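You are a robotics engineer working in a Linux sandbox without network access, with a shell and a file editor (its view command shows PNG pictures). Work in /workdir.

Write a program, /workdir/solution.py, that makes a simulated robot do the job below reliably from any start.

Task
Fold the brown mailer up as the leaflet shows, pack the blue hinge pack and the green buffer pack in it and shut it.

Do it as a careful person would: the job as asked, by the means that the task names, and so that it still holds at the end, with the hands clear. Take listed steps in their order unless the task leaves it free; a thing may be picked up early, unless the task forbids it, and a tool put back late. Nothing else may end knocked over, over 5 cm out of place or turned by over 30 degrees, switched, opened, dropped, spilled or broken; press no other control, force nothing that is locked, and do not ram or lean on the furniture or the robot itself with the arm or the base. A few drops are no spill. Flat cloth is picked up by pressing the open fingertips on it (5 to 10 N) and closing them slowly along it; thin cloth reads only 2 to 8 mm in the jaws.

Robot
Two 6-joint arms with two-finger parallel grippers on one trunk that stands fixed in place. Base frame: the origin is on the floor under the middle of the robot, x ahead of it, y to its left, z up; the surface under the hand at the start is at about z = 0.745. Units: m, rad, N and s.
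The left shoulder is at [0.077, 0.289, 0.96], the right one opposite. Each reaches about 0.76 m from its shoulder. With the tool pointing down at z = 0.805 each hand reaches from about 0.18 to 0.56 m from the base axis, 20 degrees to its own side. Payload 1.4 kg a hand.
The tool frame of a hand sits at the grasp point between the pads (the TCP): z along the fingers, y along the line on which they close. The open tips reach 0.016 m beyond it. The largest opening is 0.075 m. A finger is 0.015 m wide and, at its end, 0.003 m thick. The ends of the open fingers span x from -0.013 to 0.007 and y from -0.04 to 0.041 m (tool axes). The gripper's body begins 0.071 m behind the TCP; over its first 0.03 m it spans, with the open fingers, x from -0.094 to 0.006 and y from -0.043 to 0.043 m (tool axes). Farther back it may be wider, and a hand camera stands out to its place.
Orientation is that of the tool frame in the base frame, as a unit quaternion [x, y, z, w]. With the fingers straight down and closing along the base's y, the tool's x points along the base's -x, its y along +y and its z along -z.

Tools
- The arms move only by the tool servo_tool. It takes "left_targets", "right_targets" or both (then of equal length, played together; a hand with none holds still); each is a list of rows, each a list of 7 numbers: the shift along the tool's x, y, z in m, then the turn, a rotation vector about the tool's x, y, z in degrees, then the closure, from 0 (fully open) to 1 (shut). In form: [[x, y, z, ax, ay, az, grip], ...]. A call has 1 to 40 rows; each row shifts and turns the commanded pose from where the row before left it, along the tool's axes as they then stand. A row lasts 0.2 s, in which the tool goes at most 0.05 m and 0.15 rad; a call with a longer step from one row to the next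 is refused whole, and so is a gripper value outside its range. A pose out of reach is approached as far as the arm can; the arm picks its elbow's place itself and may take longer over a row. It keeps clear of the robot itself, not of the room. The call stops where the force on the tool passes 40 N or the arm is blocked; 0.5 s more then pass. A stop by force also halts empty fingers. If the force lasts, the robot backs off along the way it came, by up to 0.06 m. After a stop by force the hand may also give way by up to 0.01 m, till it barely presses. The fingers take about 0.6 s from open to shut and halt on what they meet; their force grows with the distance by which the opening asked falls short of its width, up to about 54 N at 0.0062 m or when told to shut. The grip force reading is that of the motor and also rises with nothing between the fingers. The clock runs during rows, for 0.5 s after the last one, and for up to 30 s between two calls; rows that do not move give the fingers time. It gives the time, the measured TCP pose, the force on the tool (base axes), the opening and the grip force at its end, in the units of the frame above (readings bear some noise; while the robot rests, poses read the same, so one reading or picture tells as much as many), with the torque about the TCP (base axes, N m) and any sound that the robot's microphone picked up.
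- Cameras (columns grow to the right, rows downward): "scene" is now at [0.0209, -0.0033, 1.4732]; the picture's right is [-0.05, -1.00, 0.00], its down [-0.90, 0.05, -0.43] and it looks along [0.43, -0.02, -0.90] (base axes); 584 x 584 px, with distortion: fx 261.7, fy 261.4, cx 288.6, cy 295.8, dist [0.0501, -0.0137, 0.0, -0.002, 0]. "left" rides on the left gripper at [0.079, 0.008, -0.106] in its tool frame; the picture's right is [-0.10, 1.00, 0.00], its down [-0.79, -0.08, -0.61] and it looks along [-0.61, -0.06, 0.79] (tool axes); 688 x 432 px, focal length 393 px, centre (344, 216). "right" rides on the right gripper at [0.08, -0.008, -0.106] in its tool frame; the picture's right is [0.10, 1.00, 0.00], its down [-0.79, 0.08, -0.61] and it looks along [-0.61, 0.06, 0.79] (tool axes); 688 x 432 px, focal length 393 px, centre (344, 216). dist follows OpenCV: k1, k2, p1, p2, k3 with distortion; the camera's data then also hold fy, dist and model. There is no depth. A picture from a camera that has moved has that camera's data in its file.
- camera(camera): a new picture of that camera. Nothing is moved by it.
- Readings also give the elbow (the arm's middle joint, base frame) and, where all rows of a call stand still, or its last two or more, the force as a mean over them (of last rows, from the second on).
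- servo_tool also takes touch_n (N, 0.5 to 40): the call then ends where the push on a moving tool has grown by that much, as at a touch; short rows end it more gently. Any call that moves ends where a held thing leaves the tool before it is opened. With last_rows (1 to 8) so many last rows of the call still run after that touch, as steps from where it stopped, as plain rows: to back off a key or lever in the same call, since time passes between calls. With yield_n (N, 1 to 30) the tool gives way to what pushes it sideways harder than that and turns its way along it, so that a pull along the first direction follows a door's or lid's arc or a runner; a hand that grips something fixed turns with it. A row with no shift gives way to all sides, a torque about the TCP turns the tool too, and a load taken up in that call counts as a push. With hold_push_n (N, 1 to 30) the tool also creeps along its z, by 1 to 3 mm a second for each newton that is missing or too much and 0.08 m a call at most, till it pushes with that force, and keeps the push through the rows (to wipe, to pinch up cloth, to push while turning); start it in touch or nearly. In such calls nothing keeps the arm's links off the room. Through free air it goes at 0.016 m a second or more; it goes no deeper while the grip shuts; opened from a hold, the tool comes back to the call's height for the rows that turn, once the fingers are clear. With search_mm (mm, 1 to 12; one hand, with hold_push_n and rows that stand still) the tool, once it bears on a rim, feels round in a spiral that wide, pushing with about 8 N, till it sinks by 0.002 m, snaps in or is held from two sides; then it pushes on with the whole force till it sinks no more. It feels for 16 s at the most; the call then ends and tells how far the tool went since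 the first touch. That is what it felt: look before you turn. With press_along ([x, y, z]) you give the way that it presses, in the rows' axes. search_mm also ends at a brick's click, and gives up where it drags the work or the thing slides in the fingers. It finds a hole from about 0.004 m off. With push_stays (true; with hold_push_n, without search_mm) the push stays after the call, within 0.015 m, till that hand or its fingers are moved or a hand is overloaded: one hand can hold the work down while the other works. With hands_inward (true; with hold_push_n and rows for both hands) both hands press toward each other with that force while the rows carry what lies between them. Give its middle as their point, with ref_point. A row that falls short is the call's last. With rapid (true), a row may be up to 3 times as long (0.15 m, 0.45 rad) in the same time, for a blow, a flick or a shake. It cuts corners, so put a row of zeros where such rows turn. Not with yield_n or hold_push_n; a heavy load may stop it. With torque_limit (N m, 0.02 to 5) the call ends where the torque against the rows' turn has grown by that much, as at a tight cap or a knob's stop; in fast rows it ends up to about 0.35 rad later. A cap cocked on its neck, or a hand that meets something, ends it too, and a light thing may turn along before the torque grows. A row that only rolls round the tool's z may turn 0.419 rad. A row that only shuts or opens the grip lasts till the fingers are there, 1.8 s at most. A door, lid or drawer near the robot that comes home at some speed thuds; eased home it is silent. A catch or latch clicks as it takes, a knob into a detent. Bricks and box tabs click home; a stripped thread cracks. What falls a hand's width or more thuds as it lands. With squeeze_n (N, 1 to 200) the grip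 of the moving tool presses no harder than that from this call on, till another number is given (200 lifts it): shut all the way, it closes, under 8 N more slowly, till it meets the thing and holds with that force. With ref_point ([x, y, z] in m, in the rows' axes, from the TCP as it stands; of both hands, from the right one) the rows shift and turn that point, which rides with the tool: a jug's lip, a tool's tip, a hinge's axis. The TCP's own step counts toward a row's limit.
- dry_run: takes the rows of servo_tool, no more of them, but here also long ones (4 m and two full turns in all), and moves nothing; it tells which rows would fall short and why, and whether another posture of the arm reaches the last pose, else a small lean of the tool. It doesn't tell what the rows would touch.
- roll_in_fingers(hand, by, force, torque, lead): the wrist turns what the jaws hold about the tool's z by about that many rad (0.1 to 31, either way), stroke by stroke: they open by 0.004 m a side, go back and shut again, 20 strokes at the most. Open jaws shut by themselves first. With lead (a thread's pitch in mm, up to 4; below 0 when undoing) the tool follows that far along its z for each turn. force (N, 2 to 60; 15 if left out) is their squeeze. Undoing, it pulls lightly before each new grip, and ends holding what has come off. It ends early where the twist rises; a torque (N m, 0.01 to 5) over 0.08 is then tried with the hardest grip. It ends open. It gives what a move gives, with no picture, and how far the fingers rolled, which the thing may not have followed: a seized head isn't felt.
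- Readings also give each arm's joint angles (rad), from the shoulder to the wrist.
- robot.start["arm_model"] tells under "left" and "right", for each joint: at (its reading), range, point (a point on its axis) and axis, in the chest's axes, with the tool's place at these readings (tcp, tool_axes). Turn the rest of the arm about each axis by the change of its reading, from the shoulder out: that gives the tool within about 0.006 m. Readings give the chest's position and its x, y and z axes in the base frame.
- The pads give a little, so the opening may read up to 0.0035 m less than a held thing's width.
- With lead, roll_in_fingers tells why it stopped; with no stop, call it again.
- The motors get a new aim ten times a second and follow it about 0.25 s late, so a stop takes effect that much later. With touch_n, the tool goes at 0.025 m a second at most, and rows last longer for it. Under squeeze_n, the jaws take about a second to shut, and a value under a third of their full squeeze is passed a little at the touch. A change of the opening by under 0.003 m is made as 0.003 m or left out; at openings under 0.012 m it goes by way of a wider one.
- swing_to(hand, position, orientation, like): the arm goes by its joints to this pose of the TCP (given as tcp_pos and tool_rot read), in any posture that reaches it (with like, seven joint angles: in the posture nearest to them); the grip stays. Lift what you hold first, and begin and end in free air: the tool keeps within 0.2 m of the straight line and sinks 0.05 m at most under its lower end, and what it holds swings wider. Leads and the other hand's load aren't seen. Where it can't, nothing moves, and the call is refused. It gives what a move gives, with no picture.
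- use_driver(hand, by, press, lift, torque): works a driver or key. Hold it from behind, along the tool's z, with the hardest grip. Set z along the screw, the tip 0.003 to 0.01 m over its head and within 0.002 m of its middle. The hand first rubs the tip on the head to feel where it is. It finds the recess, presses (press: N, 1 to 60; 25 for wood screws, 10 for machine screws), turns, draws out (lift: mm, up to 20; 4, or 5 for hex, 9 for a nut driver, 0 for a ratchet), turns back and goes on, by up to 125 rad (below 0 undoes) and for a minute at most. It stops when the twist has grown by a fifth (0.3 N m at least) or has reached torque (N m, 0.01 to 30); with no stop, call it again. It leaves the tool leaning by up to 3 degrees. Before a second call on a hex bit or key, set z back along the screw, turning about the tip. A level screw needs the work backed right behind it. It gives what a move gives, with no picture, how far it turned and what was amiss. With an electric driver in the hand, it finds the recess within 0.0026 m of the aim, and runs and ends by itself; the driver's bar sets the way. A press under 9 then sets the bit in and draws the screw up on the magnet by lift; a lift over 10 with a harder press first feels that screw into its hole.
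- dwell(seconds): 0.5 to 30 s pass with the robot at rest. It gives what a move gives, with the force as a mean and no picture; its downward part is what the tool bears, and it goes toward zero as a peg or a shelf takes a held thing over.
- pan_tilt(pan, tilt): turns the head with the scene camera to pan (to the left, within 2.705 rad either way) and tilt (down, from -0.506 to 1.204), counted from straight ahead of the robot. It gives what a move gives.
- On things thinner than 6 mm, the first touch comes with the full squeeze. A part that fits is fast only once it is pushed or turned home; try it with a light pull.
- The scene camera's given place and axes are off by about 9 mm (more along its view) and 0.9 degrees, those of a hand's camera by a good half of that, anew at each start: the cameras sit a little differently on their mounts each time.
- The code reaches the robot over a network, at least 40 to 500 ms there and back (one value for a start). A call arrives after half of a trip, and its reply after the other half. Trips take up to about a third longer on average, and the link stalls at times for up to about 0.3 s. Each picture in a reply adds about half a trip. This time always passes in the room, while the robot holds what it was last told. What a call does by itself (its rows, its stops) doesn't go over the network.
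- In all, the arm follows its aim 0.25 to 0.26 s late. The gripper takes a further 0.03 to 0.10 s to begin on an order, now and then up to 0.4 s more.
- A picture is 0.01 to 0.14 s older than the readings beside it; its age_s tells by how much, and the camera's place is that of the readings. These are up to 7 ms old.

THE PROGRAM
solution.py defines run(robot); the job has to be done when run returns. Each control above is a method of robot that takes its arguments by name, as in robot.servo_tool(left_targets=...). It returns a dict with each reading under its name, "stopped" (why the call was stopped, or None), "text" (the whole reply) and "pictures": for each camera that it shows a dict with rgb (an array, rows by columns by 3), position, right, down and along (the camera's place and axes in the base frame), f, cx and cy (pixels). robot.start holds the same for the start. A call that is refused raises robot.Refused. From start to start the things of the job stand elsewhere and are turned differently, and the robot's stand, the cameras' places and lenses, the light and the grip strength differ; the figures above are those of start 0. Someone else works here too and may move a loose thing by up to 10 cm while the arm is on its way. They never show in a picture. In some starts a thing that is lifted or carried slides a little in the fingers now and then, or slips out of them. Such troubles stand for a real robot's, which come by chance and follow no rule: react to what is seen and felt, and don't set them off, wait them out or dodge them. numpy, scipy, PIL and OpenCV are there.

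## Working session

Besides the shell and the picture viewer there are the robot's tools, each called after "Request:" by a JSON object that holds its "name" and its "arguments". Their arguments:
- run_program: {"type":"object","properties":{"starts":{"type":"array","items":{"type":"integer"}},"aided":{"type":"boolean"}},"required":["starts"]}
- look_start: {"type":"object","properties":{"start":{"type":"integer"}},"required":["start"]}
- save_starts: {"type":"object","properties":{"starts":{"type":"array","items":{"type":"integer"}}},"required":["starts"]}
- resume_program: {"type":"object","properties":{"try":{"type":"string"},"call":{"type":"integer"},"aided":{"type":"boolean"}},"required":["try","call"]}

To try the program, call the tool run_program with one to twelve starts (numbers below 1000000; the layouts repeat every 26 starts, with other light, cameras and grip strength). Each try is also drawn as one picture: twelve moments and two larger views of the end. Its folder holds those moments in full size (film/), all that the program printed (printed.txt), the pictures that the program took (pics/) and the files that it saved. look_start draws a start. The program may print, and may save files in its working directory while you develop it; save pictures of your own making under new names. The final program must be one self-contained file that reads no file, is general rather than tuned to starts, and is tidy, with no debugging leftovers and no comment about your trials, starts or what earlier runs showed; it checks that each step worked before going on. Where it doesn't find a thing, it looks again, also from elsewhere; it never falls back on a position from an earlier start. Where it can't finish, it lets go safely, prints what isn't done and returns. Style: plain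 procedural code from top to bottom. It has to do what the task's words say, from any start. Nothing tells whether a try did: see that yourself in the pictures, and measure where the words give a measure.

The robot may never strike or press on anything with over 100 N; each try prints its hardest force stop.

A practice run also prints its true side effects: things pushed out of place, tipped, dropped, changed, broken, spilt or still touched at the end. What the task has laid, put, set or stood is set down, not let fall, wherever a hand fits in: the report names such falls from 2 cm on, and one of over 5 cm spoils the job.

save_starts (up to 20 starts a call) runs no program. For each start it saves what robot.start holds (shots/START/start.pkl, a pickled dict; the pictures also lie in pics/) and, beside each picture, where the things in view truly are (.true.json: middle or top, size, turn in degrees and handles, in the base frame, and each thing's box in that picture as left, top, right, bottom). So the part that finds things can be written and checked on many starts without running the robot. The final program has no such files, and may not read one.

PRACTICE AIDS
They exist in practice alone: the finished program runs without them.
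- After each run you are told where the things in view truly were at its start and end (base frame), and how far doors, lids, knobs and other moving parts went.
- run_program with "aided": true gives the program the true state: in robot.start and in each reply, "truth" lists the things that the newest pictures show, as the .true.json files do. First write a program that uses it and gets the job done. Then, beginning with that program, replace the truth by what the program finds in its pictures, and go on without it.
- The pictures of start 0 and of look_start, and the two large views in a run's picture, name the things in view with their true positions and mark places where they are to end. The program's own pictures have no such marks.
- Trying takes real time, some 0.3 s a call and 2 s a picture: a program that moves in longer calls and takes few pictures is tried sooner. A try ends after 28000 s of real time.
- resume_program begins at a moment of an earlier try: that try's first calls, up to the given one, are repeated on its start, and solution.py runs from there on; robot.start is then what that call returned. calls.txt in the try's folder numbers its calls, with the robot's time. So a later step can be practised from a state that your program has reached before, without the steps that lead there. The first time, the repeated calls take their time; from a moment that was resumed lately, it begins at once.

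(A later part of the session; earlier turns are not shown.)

```bash
cd /workdir; wc -l src/*; cat src/a_base.py
```

```text
  365 src/a_base.py
  359 src/b_see.py
   45 src/c_packs_see.py
  378 src/d_walls.py
  106 src/e_packs.py
  197 src/f_lid.py
 1450 total
"""Folds the brown mailer, packs the hinge pack and the buffer pack in it and shuts it.

Lengths are in mm, forces in N and angles in degrees; only joint angles are in rad. A hand's
position is the middle between its fingertips, in the mailer's frame: x from the middle of its floor
towards the lid, y to the left, z up from the table. All poses are written for the left hand and are
mirrored for the right one.
"""
import re
from types import SimpleNamespace

import cv2
import numpy as np
from scipy.optimize import least_squares
from scipy.spatial.transform import Rotation

HANDS = ('left', 'right')
SIDE = {'left': 1, 'right': -1}
OTHER = {'left': 'right', 'right': 'left'}
TABLE = 745.0       # height of the table
TIP = 16.0          # how far the fingertips reach beyond the TCP
OPEN = 75.0         # widest opening of the jaws
TRUNK = 180.0       # no part of a hand may come nearer to the robot than this x
DOWN = np.diag([-1.0, 1.0, -1.0])

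# The six joints that move, and how they follow their commands.
JOINTS = [0, 1, 3, 4, 5, 6]
MID_POSTURE = np.array([0.7, 0.9, 1.5, 0.8, 1.5, 0.3])
LAG = np.radians([0.36, 0.75, 0.48, 0.35, 0.37, 0.33])
SAG = np.radians([0, 0.1, 0.03, 0, 0, 0])
PLAY = np.radians([0.15, 0, 0, 0, 0, 0])
STIFFNESS = np.array([80, 80, 80, 10, 10, 10]) * 1000.0     # N mm / rad

# Width, length and height of each pack, and the colour channel that stands out in it.
PACKS = {'blue hinge pack': ((55, 95, 21), 2), 'green buffer pack': ((50, 75, 19), 1)}

# What is known at present: the robot, its last reply, the arms, the mailer and the scene camera.
S = SimpleNamespace()


# ---------------------------------------------------------------------------------------- geometry

def vec(*values):
    return np.array(values, float)


def sin(angle):
    return np.sin(np.radians(angle))


def cos(angle):
    return np.cos(np.radians(angle))


def rotation(vector):
    """The matrix of a rotation vector."""
    return cv2.Rodrigues(np.radians(np.asarray(vector, float)))[0]


def rotation_vector(matrix):
    return np.degrees(Rotation.from_matrix(matrix).as_rotvec())


def rot_x(angle):
    return rotation([angle, 0, 0])


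def rot_y(angle):
    return rotation([0, angle, 0])


def rot_z(angle):
    return rotation([0, 0, angle])


def pointing(azimuth, lean, turn=0):
    """Tool axes: fingers down, turned about the vertical, then leant to point towards an azimuth."""
    return rot_z(azimuth) @ rot_y(-lean) @ rot_z(turn - azimuth) @ DOWN


def require(condition, trouble):
    if not condition:
        raise RuntimeError(trouble)


# --------------------------------------------------------------------------------------- the blank

def blank_panels():
    """For each panel of the flat blank: its parent, a point and the axis of its crease, its outline."""
    def both_sides(half):
        return half + [(x, -y) for x, y in half[::-1]]

    tuck = [(263, 93), (303, 93), (315, 89), (322, 81), (324, 72)]
    ear = [(70, 105), (70, 161), (74, 165), (117, 165), (130, 142), (132, 105)]
    wing = [(136, 97), (146, 122), (160, 136), (175, 146), (187, 152), (200, 155), (238, 155),
            (256, 99), (256, 97)]
    panels = {
        'floor': (None, (0, 0), (0, 0), both_sides([(-66.5, 108), (66.5, 108)])),
        'front': ('floor', (-66.5, 0), (0, 1), both_sides([(-134, 105), (-66.5, 105)])),
        'back': ('floor', (66.5, 0), (0, -1), both_sides([(66.5, 105), (135, 105)])),
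        'lid': ('back', (135, 0), (0, -1), both_sides([(135, 97), (263, 97)])),
        'tuck': ('lid', (263, 0), (0, -1), both_sides(tuck)),
    }
    for side, sign in SIDE.items():
        for name, parent, outline in (
                ('front ear', 'front', [(-x, y) for x, y in ear]),
                ('back ear', 'back', ear),
                ('outer', 'floor', [(-68, 108), (-68, 176), (68, 176), (68, 108)]),
                ('top', f'{side} outer', [(-64, 176), (-64, 183), (64, 183), (64, 176)]),
                ('inner', f'{side} top', [(-64, 183), (-61.5, 248), (61.5, 248), (64, 183)]),
                ('wing', 'lid', wing)):
            panels[f'{side} {name}'] = (parent, (0, sign * outline[0][1]), (sign, 0),
                                        [(x, sign * y) for x, y in outline])
    return panels


def sample_outlines(panels):
    """The panels' sides as half planes, and points along them with their panel and outward normal."""
    sides, samples = [], []
    for index, (_, _, _, outline) in enumerate(panels.values()):
        corners = np.array(outline, float)
        runs = np.roll(corners, -1, axis=0) - corners
        lengths = np.linalg.norm(runs, axis=1)
        normals = runs[:, ::-1] * [1, -1] / lengths[:, None]
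        normals *= np.sign(np.sum(normals * (corners - corners.mean(0)), axis=1))[:, None]
        sides.append((normals, np.sum(normals * corners, axis=1)))
        for corner, run, count, normal in zip(corners, runs, (lengths / 5).astype(int), normals):
            samples += [(index, *(corner + run * (k + 0.5) / count), 0, *normal, 0) for k in range(count)]
    samples = np.array(samples)
    return sides, samples[:, 0].astype(int), samples[:, 1:4], samples[:, 4:7]


PANELS = blank_panels()
PANEL_SIDES, EDGE_PANEL, EDGE_POINT, EDGE_NORMAL = sample_outlines(PANELS)


def flat_blank(x, y, z, yaw):
    """A mailer's state: its place on the table and the angle of each crease."""
    return dict(dict.fromkeys(PANELS, 0.0), x=x, y=y, z=z, yaw=yaw)


def frame_of(box):
    return rot_z(box['yaw']), vec(box['x'], box['y'], box['z'])


def panel_frames(box):
    """The rotations and shifts that take the flat panels to their places in the base frame."""
    axes, origin = frame_of(box)
    frames = {None: (axes, origin + [0, 0, 1.5])}
    for name, (parent, point, axis, _) in PANELS.items():
        axes, origin = frames[parent]
        fold, point = rotation(vec(*axis, 0) * box[name]), vec(*point, 0)
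        frames[name] = (axes @ fold, axes @ (point - fold @ point) + origin)
    return np.array([frames[n][0] for n in PANELS]), np.array([frames[n][1] for n in PANELS])


def note_shift(hand, x, y=0, yaw=0):
    """Takes note that a hand has moved the mailer by this much."""
    shift = rot_z(S.box['yaw']) @ vec(x, SIDE[hand] * y, 0)
    S.box['x'] += shift[0]
    S.box['y'] += shift[1]
    S.box['yaw'] += SIDE[hand] * yaw


# ---------------------------------------------------------------------------------------- the arms

def set_up(robot):
    S.robot, S.reply, S.heard = robot, robot.start, ''
    S.box = flat_blank(380, 20, TABLE, 0)
    S.scene, S.tones = None, {}
    S.arm = {}
    for hand in HANDS:
        model = {key: np.array(value) for key, value in robot.start['arm_model'][hand].items()
                 if key in ('axis', 'point', 'at', 'range', 'tcp', 'tool_axes')}
        axes = model['axis'][JOINTS]
        S.arm[hand] = SimpleNamespace(
            axes=axes / np.linalg.norm(axes, axis=1)[:, None], points=model['point'][JOINTS] * 1000,
            home=model['at'][JOINTS], limits=model['range'][JOINTS] + [0.03, -0.03],
            tcp=model['tcp'] * 1000, tool=Rotation.from_matrix(model['tool_axes'].T).as_matrix(),
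            chest=np.array(robot.start['chest position']) * 1000, errors=np.zeros(18), mount=None,
            gap=min(OPEN, opening(hand)))
        take_measured_pose(hand)


def forward(hand, joints):
    """Position, axes and Jacobian of a hand in the base frame."""
    arm = S.arm[hand]
    axes, origin, points, directions = np.eye(3), arm.chest, [], []
    for axis, point, change in zip(arm.axes, arm.points, joints - arm.home):
        points.append(axes @ point + origin)
        directions.append(axes @ axis)
        turn = rotation(axis * np.degrees(change))
        axes, origin = axes @ turn, axes @ (point - turn @ point) + origin
    tool = axes @ arm.tool
    position = axes @ arm.tcp + origin + TIP * tool[:, 2]
    return position, tool, np.hstack([np.cross(directions, position - np.array(points)), directions]).T


def joint_errors(errors, joints):
    """What the joints truly have beyond their readings: an offset and a slope for each."""
    return np.radians(errors[:6] + errors[6:12] * (joints - MID_POSTURE))


def pose_at(hand, joints):
    """A hand's true pose at these readings, in its (mirrored) mailer's frame."""
    position, tool, _ = forward(hand, joints + joint_errors(S.arm[hand].errors, joints))
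    axes, origin = frame_of(S.box)
    mirror = np.diag([1, SIDE[hand], 1])
    return mirror @ axes.T @ (position - origin), mirror @ axes.T @ tool @ mirror


def joints_for(hand, position, tool, joints):
    """The readings, near the given ones, at which a hand comes nearest to a pose."""
    arm = S.arm[hand]
    axes, origin = frame_of(S.box)
    mirror = np.diag([1, SIDE[hand], 1])
    position, tool = origin + axes @ mirror @ position, axes @ mirror @ tool @ mirror
    low, high = arm.limits.T
    joints = np.clip(joints, low, high)
    for _ in range(40):
        at, at_axes, jacobian = forward(hand, joints + joint_errors(arm.errors, joints))
        miss = np.r_[position - at, 40 * np.radians(rotation_vector(tool @ at_axes.T))]
        jacobian[3:] *= 40
        for _ in range(3):
            step = np.linalg.solve(jacobian.T @ jacobian + 20 * np.eye(6), jacobian.T @ miss)
            jacobian[:, ((joints <= low) & (step < 0)) | ((joints >= high) & (step > 0))] = 0
        size = np.abs(step).max()
        joints = np.clip(joints + step * 0.2 / max(size, 0.2), low, high)
        if size < 1e-4:
            break
    return joints


def read_joints(hand):
    return np.array(S.reply[f'{hand}_joint angles'])[JOINTS]


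def settled_joints(hand):
    """The readings less the play that the last movement has taken up."""
    return read_joints(hand) - PLAY * S.arm[hand].way


def opening(hand):
    return S.reply[f'{hand}_opening'] * 1000


def where(hand):
    return pose_at(hand, settled_joints(hand))[0]


def take_measured_pose(hand):
    """Follows the robot where it has made the measured pose the commanded one."""
    arm = S.arm[hand]
    arm.joints = arm.pressed = read_joints(hand)
    arm.way, arm.push = np.zeros(6), np.zeros(3)
    arm.command = forward(hand, arm.joints)[:2]


def at(position=None, tool=None, gap=None, push=(0, 0, 0)):
    """A waypoint: pose, opening and the force to press with. What is None stays as it was."""
    position = None if position is None else np.array(position, float)
    return SimpleNamespace(position=position, tool=tool, gap=gap, push=np.array(push, float))


def moved(point, x=0, y=0, z=0):
    return at(point.position + [x, y, z], point.tool, point.gap, point.push)


def pressing(point, force):
    """The same waypoint, bearing down with a force."""
    return at(point.position, point.tool, point.gap, (0, 0, -force))


def aim(hand):
    """The waypoint that a hand was last sent to."""
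    arm = S.arm[hand]
    return at(*pose_at(hand, arm.joints), arm.gap, arm.push)


def rows_to(hand, joints, gap, push, stretch):
    """Rows that bring a hand to rest at these joints, allowing for its friction and softness."""
    arm = S.arm[hand]
    force = frame_of(S.box)[0] @ (push * [1, SIDE[hand], 1])
    pressed = joints + forward(hand, joints)[2][:3].T @ force / STIFFNESS
    arm.way = np.clip(arm.way + (pressed - arm.pressed) / np.radians(0.15), -1, 1)
    (start, start_axes), (end, end_axes, _) = arm.command, forward(hand, pressed + LAG * arm.way - SAG)
    shift = (end - TIP * end_axes[:, 2]) - (start - TIP * start_axes[:, 2])
    turn = rotation_vector(start_axes.T @ end_axes)
    count = 1 + int(max(np.linalg.norm(shift) / 49, np.linalg.norm(turn) / 8.4) / stretch)
    arm.joints, arm.pressed, arm.gap, arm.push, arm.command = joints, pressed, gap, push, (end, end_axes)
    return [np.r_[(start_axes @ rotation(turn * k / count)).T @ shift / count / 1000, turn / count,
                  np.clip(1 - gap / OPEN, 0, 1)].tolist() for k in range(count)]


def plan(hand, way, step, turn, stretch=1):
    """The rows for straight moves through waypoints, and the waypoint that each row leads to."""
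    rows, legs = [], []
    for leg, end in enumerate(way):
        start = aim(hand)
        shift, twist = end.position - start.position, rotation_vector(start.tool.T @ end.tool)
        count = 1 + int(0.999 * max(np.linalg.norm(shift) / step, np.linalg.norm(twist) / turn,
                                    np.linalg.norm(end.push - start.push) / 4))
        for share in np.arange(1, count + 1) / count:
            joints = joints_for(hand, start.position + shift * share, start.tool @ rotation(twist * share),
                                S.arm[hand].joints)
            rows += rows_to(hand, joints, start.gap + (end.gap - start.gap) * share,
                            start.push + (end.push - start.push) * share, stretch)
        legs += [leg] * (len(rows) - len(legs))
    return rows, legs


def play(hand, rows, **options):
    """Sends rows to the robot; returns the index of the row that was stopped, or None."""
    for first in range(0, len(rows), 40):
        S.reply = S.robot.servo_tool(**{f'{hand}_targets': rows[first:first + 40]}, **options)
        S.heard += ' '.join(re.findall(r'heard: (.*)', S.reply['text']))
        if S.reply['stopped']:
            row = re.search(r'row (\d+)', S.reply['stopped'])
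            return min(first + (int(row[1]) if row else 1), len(rows)) - 1
    if 'out of reach' in S.reply['text']:
        take_measured_pose(hand)
    return None


def go(hand, *way, step=22, turn=5, **options):
    """Leads a hand through waypoints, by at most `step` mm and `turn` degrees a row.

    A stop relaxes both arms, so the other hand then takes up its hold again before this one goes on.
    """
    last, filled = aim(hand), []
    for point in way:
        last = at(**{key: getattr(last, key) if value is None else value for key, value in vars(point).items()})
        filled.append(last)
    for _ in range(3):
        rows, legs = plan(hand, filled, step, turn, 3 if options.get('rapid') else 1)
        stopped = play(hand, rows, **options)
        if stopped is None:
            return
        filled, other = filled[legs[stopped]:], OTHER[hand]
        hold = aim(other)
        for each in HANDS:
            take_measured_pose(each)
        if play(other, plan(other, [hold], 4, 2)[0]) is not None:
            for each in HANDS:
                take_measured_pose(each)
    raise RuntimeError(f'the {hand} hand is blocked')


def wait(seconds):
    S.reply = S.robot.dwell(seconds=seconds)


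def park(hand):
    """Takes a hand out to its own side, clear of the mailer and of the scene camera's view of it."""
    axes, origin = frame_of(S.box)
    mirror = np.diag([1, SIDE[hand], 1])
    place = vec(290, SIDE[hand] * 400, 930)
    go(hand, at(mirror @ axes.T @ (place - origin), mirror @ axes.T @ DOWN @ mirror, OPEN))


def pinch(hand):
    """Shuts the jaws; tells whether there is card between them."""
    go(hand, at(gap=0))
    return opening(hand) > 1
```

```bash
cd /workdir; cat src/d_walls.py
```

```text
# ------------------------------------------------------------------------------ holding and lifting

def bear_on(hand, x, y, tool, gap, force):
    """Holds flat card down with the fingertips."""
    go(hand, at((x, y, 130), tool, gap), at((x, y, 14)))
    go(hand, at((x, y, 3)), pressing(at((x, y, 3)), force), step=4)


def brace(hand):
    bear_on(hand, 0, 42, pointing(-90, 30, -90), 52.5, 14)


def lift_off(hand, x=0, y=10, z=130):
    """Eases a hand off what it bears on, takes it away by this much and parks it."""
    position = where(hand)
    go(hand, at(position), at(position + [x, y, z]))
    park(hand)


def flick(hand, edge, width, gap, top):
    """Bends up a flat flap: one fingertip is drawn onto its edge and whipped up, which hooks it."""
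    tool = pointing(-90, 20)

    def fingertip(inward, z):
        return at(vec(edge[0], edge[1] - inward, z) - tool[:, 1] * gap / 2, tool, gap)

    def on_arc(angle):
        return fingertip(width - (width - 11) * cos(angle), 2 + (width - 11) * sin(angle))

    for _ in range(8):
        go(hand, fingertip(-4, max(50, where(hand)[2] - 40)), fingertip(-4, 12))
        go(hand, fingertip(-4, 1), pressing(fingertip(-4, 1), 2.5), step=4)
        table = min(8, where(hand)[2] - fingertip(0, 0).position[2])
        go(hand, pressing(fingertip(-2, table), 2), pressing(fingertip(25, table), 1.5), step=4)
        wait(1)
        go(hand, fingertip(width - (width - 25) * cos(45), table + width * sin(45)), step=100, rapid=True)
        wait(0.5)
        if where(hand)[1] - aim(hand).position[1] > 6.5:
            break
        go(hand, fingertip(-15, 45), fingertip(-15, 70))
    go(hand, on_arc(55), on_arc(65), on_arc(top), step=10)
    wait(2)
    go(hand, on_arc(60), on_arc(45), fingertip(-15, 55), fingertip(-25, 75))


# ------------------------------------------------------------------------- the front and back walls

FRONT, BACK = -1, 1

# Corners of the hand camera and of the gripper's body, in the tool's axes.
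BULK = np.array([(96, y, z) for y in (-20, 20) for z in (-116, -146)]
                + [(x, y, -83) for x in (6, -94) for y in (-45, 45)])


def on_ear(end, wall, ear, up, out, slant=20, gap=None):
    """The jaws round the ear of an end wall, so far up the wall and out along the ear."""
    upward = vec(end * cos(wall), 0, sin(wall))
    outward = vec(-end * sin(wall) * sin(ear), cos(ear), cos(wall) * sin(ear))
    z, x = -outward * cos(slant) - upward * sin(slant), outward * sin(slant) - upward * cos(slant)
    return at(vec(end * 66.5, 105, 1.5) + upward * up + outward * out, np.column_stack([x, np.cross(z, x), z]), gap)


def by_back_ear(wall, ear, clearance, x=0):
    """The back wall held by its ear, with the mailer lifted as far as the gripper's bulk needs."""
    point = on_ear(BACK, wall, ear, 45, 38)
    return moved(point, x=x, z=max(0, clearance - (BULK @ point.tool.T + point.position)[:, 2].min()))


def on_front_wall(angle, up, gap=None):
    return on_ear(FRONT, angle, 0, up, -135, 90, gap)


def bend_up_back_ear(hand):
    """Lifts the flat blank's back ear, and by it draws the blank in far enough to swing the lid up."""
    bear_on(OTHER[hand], 20, 30, pointing(-90, 30), 0, 14)
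    flick(hand, (95, 165), 60, OPEN, 84)
    lift_off(OTHER[hand])
    S.box[f'{hand} back ear'] = 34
    shift = 320 - S.box['x']
    if shift < -20:
        go(hand, on_ear(BACK, 0, 35, 42, 85, 0, 28), on_ear(BACK, 0, 35, 42, 38, 0))
        require(pinch(hand), 'the back ear is not in the jaws')
        go(hand, moved(aim(hand), x=shift), step=12)
        note_shift(hand, shift)
        go(hand, at(gap=28), on_ear(BACK, 0, 35, 42, 90, 0))


def raise_back_wall(hand):
    """Overbends the back wall by its ear, then swings it back so that the front comes off the table."""
    wall, ear = S.box['back'], S.box[f'{hand} back ear']
    go(hand, on_ear(BACK, wall, ear, 45, 85, gap=28), on_ear(BACK, wall, ear, 45, 38))
    require(pinch(hand), 'the back ear is not in the jaws')
    shift = 420 - S.box['x']
    swing = ((20, 33, 10, 0), (45, 25, 20, 0), (70, 15, 25, 0), (90, 5, 25, shift / 3),
             (110, 0, 20, shift * 2 / 3), (130, -8, 22, shift), (148, -18, 22, shift))
    go(hand, *(by_back_ear(*pose) for pose in swing if pose[0] > wall), step=10, turn=4)
    note_shift(hand, shift)
    S.box.update({'back': 77, 'lid': 1, f'{hand} back ear': 8})
    require(opening(hand) > 1, 'the back ear has slipped out of the jaws')
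    wait(28)
    swing = ((130, -8, 22), (110, 0, 20), (90, 5, 20), (75, 12, 15), (58, 20, 10))
    go(hand, *(by_back_ear(*pose) for pose in swing), step=10, turn=4)
    note_shift(hand, 12, -4, 3.3)


def raise_front_wall(hand):
    """Takes the front wall while the other hand keeps it off the table, and folds it up."""
    other = OTHER[hand]
    around = on_front_wall(47, 34, OPEN)
    go(hand, moved(around, x=-45, z=110))
    for _ in range(3):
        go(hand, moved(around, x=-45, z=12))
        go(hand, moved(around, z=8), step=8)
        if pinch(hand):
            break
        go(hand, at(gap=OPEN), moved(around, x=-45, z=12))
        go(other, moved(aim(other), z=5), step=4)
    require(opening(hand) < 10, 'the front wall is not in the jaws')
    go(other, by_back_ear(74, 16, 6), step=10, turn=3)
    held = aim(other)
    go(other, at(gap=22))
    go(other, at(held.position - 70 * held.tool[:, 2] + [0, 0, 10]))
    park(other)
    shift, turn, way = 408 - S.box['x'], -S.box['yaw'] * SIDE[hand], []
    for angle, share in ((60, 0), (75, 0.3), (90, 0.7), (105, 1)):
        point = on_front_wall(angle, 30)
        way.append(at(rot_z(share * turn) @ point.position + [share * shift, 0, 2], rot_z(share * turn) @ point.tool))
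    go(hand, *way, step=10, turn=4)
    note_shift(hand, shift, 0, turn)
    go(hand, on_front_wall(85, 30), on_front_wall(58, 30), step=10, turn=4)
    go(hand, at(gap=22))
    go(hand, on_front_wall(58, 120))


def raise_end_walls():
    hand = S.lead
    ear = f'{hand} back ear'
    survey({'back': 0}, {'back': 40}, {'back': 75})
    if S.box['back'] < 20:
        bend_up_back_ear(hand)
        survey({ear: 34}, {ear: 0})
        require(S.box[ear] > 15, 'the back ear has not stayed up')
        S.box['back'] = 0
    raise_back_wall(hand)
    raise_front_wall(OTHER[hand])
    survey({'front': 50}, {'front': 0})
    require(S.box['front'] > 25 and S.box['back'] > 55, 'an end wall has not stayed up')


def crease_front_wall():
    """Pushes the front wall far over, so that it stays nearly upright."""
    hand, tool = OTHER[S.lead], pointing(0, 20, -90)

    def behind_wall(angle, up=50, force=0):
        return at((-66.5 - up * cos(angle) - 4.5 * sin(angle), -40, 1.5 + up * sin(angle) - 4.5 * cos(angle)),
                  tool, 0, vec(sin(angle), 0, cos(angle)) * force)

    survey()
    bear_on(OTHER[hand], 0, 205, pointing(-90, 30), 0, 22)
    go(hand, at((-135, -40, 100), tool, 0), at((-130, -40, 45)))
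    go(hand, *(behind_wall(angle, force=angle / 45) for angle in (30, 45, 60, 80, 100, 120, 135, 146)), step=10)
    wait(10)
    go(hand, behind_wall(130), behind_wall(110, 55), behind_wall(80, 60), at((-100, -40, 120)))
    park(hand)
    lift_off(OTHER[hand])
    survey({'front': 79}, {'front': 50})
    require(S.box['front'] > 65, 'the front wall has not stayed up')


# ---------------------------------------------------------------------------------------- the ears

def behind_ear(end, wall, ear, up, out, tool=None):
    """The shut fingertips against the outer face of an ear."""
    share = np.interp(ear, (50, 110), (0, 1))
    if tool is None:
        tool = pointing(-85 + 10 * share, 50, -20 - 25 * share) if end == FRONT else pointing(-90 + 30 * share, 50, 45 * share)
    outside = vec(end * sin(wall) * cos(ear), sin(ear), -cos(wall) * cos(ear))
    return at(on_ear(end, wall, ear, up, out).position + 4.5 * outside, tool, 0)


def push_in_ear(hand, end, wall):
    """Folds an ear in, pushing low on it so that its wall is not bent."""
    start = behind_ear(end, wall, -20, 18, 56)
    go(hand, moved(start, y=70, z=90), moved(start, y=35, z=10), start)
    swing = ((0, 16, 50), (20, 14, 47), (40, 14, 45), (60, 14, 45), (80, 14, 45), (100, 14, 45), (120, 16, 45), (135, 18, 45))
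    go(hand, *(behind_ear(end, wall, *pose) for pose in swing), step=12)
    wait(3)
    back = [behind_ear(end, wall, ear, up, 45) for ear, up in ((120, 16), (95, 14), (65, 14))]
    go(hand, *back, moved(back[-1], y=50, z=40), step=15)
    go(hand, moved(aim(hand), y=20, z=60))


def overbend_ear(hand, end):
    """Folds an ear further in, once its wall is held upright by the other side."""
    tool = pointing(-90, 30, -95) if end == FRONT else pointing(-42, 40, -90)
    swing = [behind_ear(end, 88, ear, 40, 46, tool) for ear in (35, 55, 75, 95, 115, 135, 158)]
    go(hand, moved(swing[0], y=20, z=70), swing[0])
    go(hand, *swing[1:], step=12)
    wait(8)
    go(hand, *swing[5:1:-1], moved(swing[2], y=25, z=70), step=15)


def fold_ears(hand):
    survey()
    brace(OTHER[hand])
    push_in_ear(hand, FRONT, 78)
    push_in_ear(hand, BACK, S.box['back'])
    park(hand)
    lift_off(OTHER[hand])
    S.box[f'{hand} front ear'] = 70
    survey({f'{hand} back ear': 72}, {f'{hand} back ear': 10})
    require(S.box[f'{hand} back ear'] > 50, f'the {hand} back ear has not stayed in')


# ----------------------------------------------------------------------------------- the side walls

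def across(y, z, lean, gap, pitch=28, x=-14):
    """The jaws closing across a side wall, leant outwards and pitched to keep clear of the lid."""
    return at((x, y, z), rot_x(-lean) @ pointing(0, pitch), gap)


def spanning(inner, outer):
    """The jaws with their two fingertips at these (y, z)."""
    (y, z), span = (vec(*inner) + outer) / 2, vec(*outer) - inner
    return across(y, z, -np.degrees(np.arctan2(span[1], span[0])), np.linalg.norm(span))


def outer_tip_at(y, z, lean, gap):
    return across(y - gap / 2 * cos(lean), z + gap / 2 * sin(lean), lean, gap, pitch=25)


def inner_tip_at(y, z, lean, gap):
    return across(y + gap / 2 * cos(lean), z - gap / 2 * sin(lean), lean, gap)


def on_strip(outer, bend, along, under=0):
    """The (y, z) of a point on the side strip, so far beyond the top of its outer wall."""
    return (108 + 68 * cos(outer) + along * cos(outer + bend) + under * sin(outer + bend),
            1.5 + 68 * sin(outer) + along * sin(outer + bend) - under * cos(outer + bend))


def by_strip(outer, bend, along=42, gap=0):
    return across(*on_strip(outer, bend, along), 90 - outer - bend, gap, pitch=25)


def on_inner_wall(drop, along):
    """The (y, z) of a point on the inner wall as it turns down from the top of the outer one."""
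    return 101 - along * cos(drop) - 1.5 * sin(drop), 69.5 - along * sin(drop) + 1.5 * cos(drop)


def lift_strip(hand):
    """Gets a side strip off the table and creases it, so that it stays raised."""
    for _ in range(3):
        flick(hand, (0, 248), 72, 30, 75)
        go(hand, outer_tip_at(275, 50, 45, 60), outer_tip_at(266, 4, 55, 60), outer_tip_at(222, 4, 55, 60), step=12)
        if pinch(hand):
            break
        go(hand, at(gap=52), outer_tip_at(275, 50, 45, 60))
    require(opening(hand) > 1, f'the {hand} side strip cannot be lifted')
    go(hand, *(by_strip(*pose) for pose in ((15, 28), (30, 20), (45, 15), (60, 12), (80, 10))), step=12, turn=4)
    wait(5)
    go(hand, by_strip(60, 12), by_strip(40, 12), step=12, turn=4)
    go(hand, at(gap=30))
    go(hand, by_strip(40, 10, 95, 30), inner_tip_at(270, 90, 48, 0))


def stand_up_strip(hand):
    """Pushes the strip up from below till one finger is behind the outer wall and one over the rest."""
    go(hand, inner_tip_at(270, 50, 52, 0), inner_tip_at(262, 18, 52, 0), inner_tip_at(235, 25, 54, 0),
       inner_tip_at(*on_strip(20, 15, 37, 3), 56, 0))
    go(hand, inner_tip_at(*on_strip(40, 20, 37, 3), 58, 20), inner_tip_at(*on_strip(60, 22, 37, 3), 60, 45),
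       inner_tip_at(*on_strip(80, 25, 37, 3), 62, 62), spanning((86, 99), (116, 45)), spanning((71, 83), (111, 42)),
       step=10, turn=4)


def crease_strip(hand):
    go(hand, spanning((67, 72), (111, 39)), spanning((66, 62), (111, 36)), spanning((68, 52), (111, 32)), step=10, turn=4)
    wait(10)


def roll_in_strip(hand):
    """Rolls the inner wall down over the ears, then pinches the double wall and slides it into its slots."""
    roll = ((32, 50, 111, 25), (45, 56, 111, 18), (60, 56, 111, 15), (72, 56, 111, 14), (80, 56, 109.5, 12))
    go(hand, *(spanning(on_inner_wall(drop, along), outer) for drop, along, *outer in roll), across(103, 14, 0, 10),
       step=8, turn=3)
    S.heard = ''
    for _ in range(3):
        go(hand, at(gap=0), squeeze_n=200)
        wait(1)
        go(hand, across(104.5, 28, 0, 0), step=4, turn=2)
        go(hand, at(gap=0), squeeze_n=18)
        go(hand, *(pressing(across(104.5, 22 - force / 3, 0, 0), force) for force in (8, 16, 20)), step=4)
        wait(2)
        go(hand, at(where(hand)), step=4)
        if 'click' in S.heard:
            break
        go(hand, at(gap=16), across(104.5, 24, 0, 16), step=4)
    go(hand, at(gap=24), squeeze_n=200)
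    lift_off(hand, -10, 0, 100)


def clamp_ears(hand):
    """Holds the mailer down and its end walls upright by the ears of the side that is still open."""
    go(hand, at((0, 200, 170), pointing(-90, 20, 45), OPEN), at((0, 92, 100), pointing(-90, 50, 90)))
    go(hand, at((0, 92, 76)), pressing(at((0, 92, 73)), 5), step=4)
    go(hand, pressing(at((0, 92, 72)), 12), pressing(at((0, 92, 68), gap=24), 20), step=0.7)


def unclamp_ears(hand):
    position = where(hand)
    go(hand, at(position), at(position + [0, 10, 40]), at((0, 200, 170), pointing(-90, 20, 45)))
    park(hand)


def grip_side_wall(hand):
    go(hand, across(104.5, 130, 0, 30), across(104.5, 45, 0, 30))
    require(pinch(hand), f'the {hand} side wall is not in the jaws')


def free_side_wall(hand):
    go(hand, at(where(hand)))
    go(hand, at(gap=30))
    lift_off(hand, -20, 0, 100)


def survey_side(hand):
    """Looks at a side strip; tells whether it is locked in."""
    names = [f'{hand} {part}' for part in ('outer', 'top', 'inner')]
    survey(*(dict(zip(names, angles)) for angles in ((90, 90, 90), (70, 60, 70), (50, 45, 60), (35, 10, 10), (1, 1, 1))))
    return S.box[names[0]] > 82


def fold_side_wall(order):
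    """Rolls the first or the second side strip up over its ears and locks it into the floor."""
    hand = S.lead if order == 'first' else OTHER[S.lead]
    other = OTHER[hand]
    if not survey_side(hand):
        flat = S.box[f'{hand} outer'] < 20
        if order == 'first':
            brace(other)
        else:
            grip_side_wall(other)
            go(other, pressing(aim(other), 14), step=4)
        if flat and order == 'second':
            overbend_ear(hand, FRONT)
            overbend_ear(hand, BACK)
        if flat:
            lift_strip(hand)
        stand_up_strip(hand)
        if order == 'first':
            lift_off(other)
            clamp_ears(other)
        crease_strip(hand)
        if order == 'first':
            unclamp_ears(other)
        roll_in_strip(hand)
        if order == 'second':
            free_side_wall(other)
        S.box.update({'front': 88, 'back': 88, f'{hand} front ear': 90, f'{hand} back ear': 90})
        require(survey_side(hand), f'the {hand} side wall has not locked')
    go(hand, at((0, 103, 130), pointing(0, 22, -90), 0), at((0, 103, 85)))
    go(hand, at((0, 103, 73)), pressing(at((0, 103, 72)), 22), step=4)
    wait(2)
    go(hand, at((0, 103, 72)), at((0, 103, 130)))
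    require(survey_side(hand), f'the {hand} side wall has not locked')


def centre_mailer():
    """Slides the tray by a side wall to where both hands reach all round it."""
    hand = S.lead
    survey()
    grip_side_wall(hand)
    S.box.update(x=420, y=0, yaw=0)
    go(hand, across(104.5, 45, 0, 0), step=12, turn=3)
    free_side_wall(hand)
    survey()
    require(np.hypot(S.box['x'] - 420, S.box['y']) < 20 and abs(S.box['yaw']) < 8, 'the tray has not come along')
```

```bash
cd /workdir; cat src/f_lid.py
```

```text
# ------------------------------------------------------------------------------------------ the lid

def on_lid(lid, point):
    """A point on the lid at this angle, given from the middle of its hinge with the lid upright."""
    return vec(66.5, 0, 70) + rot_y(-lid) @ point


def on_tuck(lid, tuck, y, along, outside=0):
    return on_lid(lid, vec(0, y, 128) + rot_y(-tuck) @ vec(outside, 0, along))


def by_tuck(lid, tuck, y=62, gap=None):
    """The jaws round the tuck flap, from the side."""
    return at(on_tuck(lid, tuck, y, 32), rot_y(-lid - tuck) @ pointing(-90, 75, -90), gap)


def by_wing(wing, along=32, gap=None):
    return at(on_lid(0, vec(-along * sin(wing), 97 + along * cos(wing), 78)), pointing(wing - 90, 62, wing - 90), gap)


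def behind_wing(wing, gap=40):
    """One fingertip against the outer face of a wing, the other one behind the lid."""
    point = vec(-34 * sin(wing) + 2 * cos(wing) + gap / 2, 97 + 34 * cos(wing) + 2 * sin(wing), 70)
    return at(on_lid(0, point), pointing(-90, 68, -90), gap)


def squeezing_wing(wing):
    """The jaws closing a wing towards the lid."""
    gap = 36 * sin(wing) + 5
    return at(on_lid(0, vec(1.5 - gap / 2, 97 + 36 * cos(wing), 70)), pointing(-90, 68, -90), gap)


def behind_lid(lid, force=0):
    return at(on_lid(lid, vec(5, 30, 100)), pointing(-104, 56, -104), 0, rot_y(-lid) @ [-force, 0, 0])


def front_tip_on_tuck(lid, tuck, pitch):
    tool = pointing(0, pitch, -90)
    return at(on_tuck(lid, tuck, 22, 36, 1.5) + 29 * tool[:, 1], tool, 58)


def astride(lid, tuck, force):
    """One fingertip on the tuck flap and one on the lid, so that the jaws set the angle between them."""
    front, back = on_tuck(lid, tuck, 22, 36, 1.5), on_lid(lid, vec(1.5, 22, 96))
    span = back - front
    return at((front + back) / 2, pointing(0, np.degrees(np.arctan2(span[2], span[0])), -90), np.linalg.norm(span),
              (force, 0, -force / 3))


def back_tip_on_lid(lid, pitch, gap, force):
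    tool = pointing(0, pitch, -90)
    return pressing(at(on_lid(lid, vec(1.5, 22, 96)) - tool[:, 1] * gap / 2, tool, gap), force)


def steady(hand):
    """Holds the tray down by the top of a side wall."""
    top = across(105.5, 72, 35, 0, pitch=20, x=-30)
    go(hand, moved(top, y=45, z=68), moved(top, z=13))
    go(hand, moved(top, z=1), pressing(top, 22), step=4)


def fold_tuck(hand):
    survey()
    steady(OTHER[hand])
    tuck = S.box['tuck']
    go(hand, by_tuck(0, tuck, 170, 45), by_tuck(0, tuck))
    require(pinch(hand), 'the tuck flap is not in the jaws')
    go(hand, *(by_tuck(-angle / 7, angle) for angle in (20, 40, 60, 80, 110) if angle > tuck), step=12)
    wait(8)
    go(hand, by_tuck(-4, 80), by_tuck(3, 60), step=12)
    go(hand, at(gap=37))
    go(hand, by_tuck(0, 60, 170))
    park(hand)
    lift_off(OTHER[hand], 0, 50, 60)
    survey({'tuck': 55}, {'tuck': 10})
    require(S.box['tuck'] > 42, 'the tuck flap has not stayed bent')


def fold_wing(hand):
    """Bends a wing of the lid in, then squeezes it right over so that it stays square."""
    name = f'{hand} wing'
    survey()
    steady(OTHER[hand])
    if S.box[name] < 30:
        go(hand, by_wing(0, 110, 45), by_wing(0))
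        require(pinch(hand), f'the {name} is not in the jaws')
        go(hand, *(by_wing(angle) for angle in (20, 40, 60, 80, 100)), step=12)
        wait(5)
        go(hand, by_wing(75), by_wing(55), step=12)
        go(hand, at(gap=30))
        go(hand, by_wing(50, 105))
    start = behind_wing(20)
    go(hand, moved(start, -20, 70, 10), moved(start, y=40), moved(start, y=5))
    go(hand, *(behind_wing(angle) for angle in (40, 60, 80, 100, 120)), step=10)
    go(hand, *(squeezing_wing(angle) for angle in (130, 140, 160)), step=8)
    wait(10)
    go(hand, squeezing_wing(135), behind_wing(110, 44), behind_wing(80, 46), step=10)
    go(hand, moved(behind_wing(80, 46), y=80, z=20))
    park(hand)
    lift_off(OTHER[hand], 0, 50, 60)
    survey({name: 88}, {name: 55}, {name: 10})
    require(S.box[name] > 80, f'the {name} has not stayed in')


def measure_lid(hand):
    """Looks at the lid from the side; from above, a half-open lid has the outline of a shut one."""
    survey(*({'lid': angle} for angle in (1, 20, 35, 89)))
    go(hand, at((0, 240, 160), pointing(-90, 15, -90), OPEN))
    S.box = likeliest(look(hand), [dict(S.box, lid=angle) for angle in range(91, -10, -2)])
    park(hand)
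    return S.box['lid']


def shut_lid(hand):
    """Tips the lid till its wings are in, bends the tuck flap behind the front wall and presses it home."""
    lid = measure_lid(OTHER[hand])
    steady(OTHER[hand])
    if lid < 25:
        start = behind_lid(-8)
        go(hand, moved(start, 10, 130, 20), moved(start, y=60), start)
        go(hand, *(behind_lid(angle, 3) for angle in (10, 25, 40, 55, 66)), step=10)
        wait(10)
        go(hand, behind_lid(55), behind_lid(35), moved(behind_lid(35), y=90, z=50))
        park(hand)
    start = front_tip_on_tuck(20, 60, 18)
    go(hand, at(start.position + [-20, 60, 30], pointing(0, 30, -90), start.gap), moved(start, z=12))
    go(hand, *(front_tip_on_tuck(lid, 62, pitch) for lid, pitch in ((30, 15), (42, 10), (52, 8))), step=8)
    go(hand, astride(54, 82, 1.5), astride(54, 100, 3), astride(55, 120, 4.5), step=6, turn=4)
    go(hand, astride(62, 118, 4.5), astride(69, 114, 4), step=6, turn=3)
    go(hand, back_tip_on_lid(72, 35, 48, 4), back_tip_on_lid(76, 18, 55, 4), back_tip_on_lid(80, 0, 58, 4), step=6, turn=4)
    go(hand, back_tip_on_lid(90, 0, 58, 4), back_tip_on_lid(91, 0, 58, 10), step=5)
    wait(25)
    go(hand, back_tip_on_lid(90, 0, 58, 0), back_tip_on_lid(80, 0, 58, 0), step=4)
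    lift_off(hand, 0, 0, 90)
    lift_off(OTHER[hand], 0, 50, 60)
    require(measure_lid(OTHER[hand]) > 84, 'the lid has not stayed shut')


# ------------------------------------------------------------------------------------------ the job

STEPS = [
    ('finding the mailer', calibrate),
    ('raising the front and back walls', raise_end_walls),
    ('creasing the front wall', crease_front_wall),
    ('folding in the left ears', fold_ears, 'left'),
    ('folding in the right ears', fold_ears, 'right'),
    ('locking the first side wall', fold_side_wall, 'first'),
    ('locking the second side wall', fold_side_wall, 'second'),
    ('centring the tray', centre_mailer),
    ('packing the blue hinge pack', pack, 'blue hinge pack', 36),
    ('packing the green buffer pack', pack, 'green buffer pack', -38),
    ('folding the tuck flap', fold_tuck, 'left'),
    ('folding in the left wing', fold_wing, 'left'),
    ('folding in the right wing', fold_wing, 'right'),
    ('shutting the lid', shut_lid, 'right'),
]


def let_go():
    """Sets down a pack, eases both hands, opens them a little, backs them out and parks them."""
    for hand in HANDS:
        if S.arm[hand].gap == 0 and opening(hand) > 40:
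            held = aim(hand)
            if play(hand, plan(hand, [moved(held, z=8 - held.position[2])], 5, 5)[0], touch_n=8) is not None:
                take_measured_pose(hand)
        go(hand, at(where(hand)), step=8)
        go(hand, at(gap=min(OPEN, opening(hand) + 20)), squeeze_n=200)
    for hand in HANDS:
        held = aim(hand)
        if held.position[2] < 170 or abs(held.position[1]) < 200:
            go(hand, at(held.position - 60 * held.tool[:, 2] + [0, 0, 10]), step=12)
            go(hand, moved(aim(hand), y=20, z=max(0, 130 - aim(hand).position[2])))
        park(hand)


def attempt(step, *arguments):
    """Runs a step, up to three times; returns what kept it from being done, or None."""
    for _ in range(3):
        try:
            return step(*arguments)
        except (RuntimeError, S.robot.Refused) as trouble:
            reason = str(trouble)
        try:
            let_go()
        except (RuntimeError, S.robot.Refused):
            break
    return reason


def run(robot):
    set_up(robot)
    for index, (_, *step) in enumerate(STEPS):
        trouble = attempt(*step)
        if trouble:
            print(f'Not done, because {trouble}:', ', '.join(name for name, *_ in STEPS[index:]))
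            return
```

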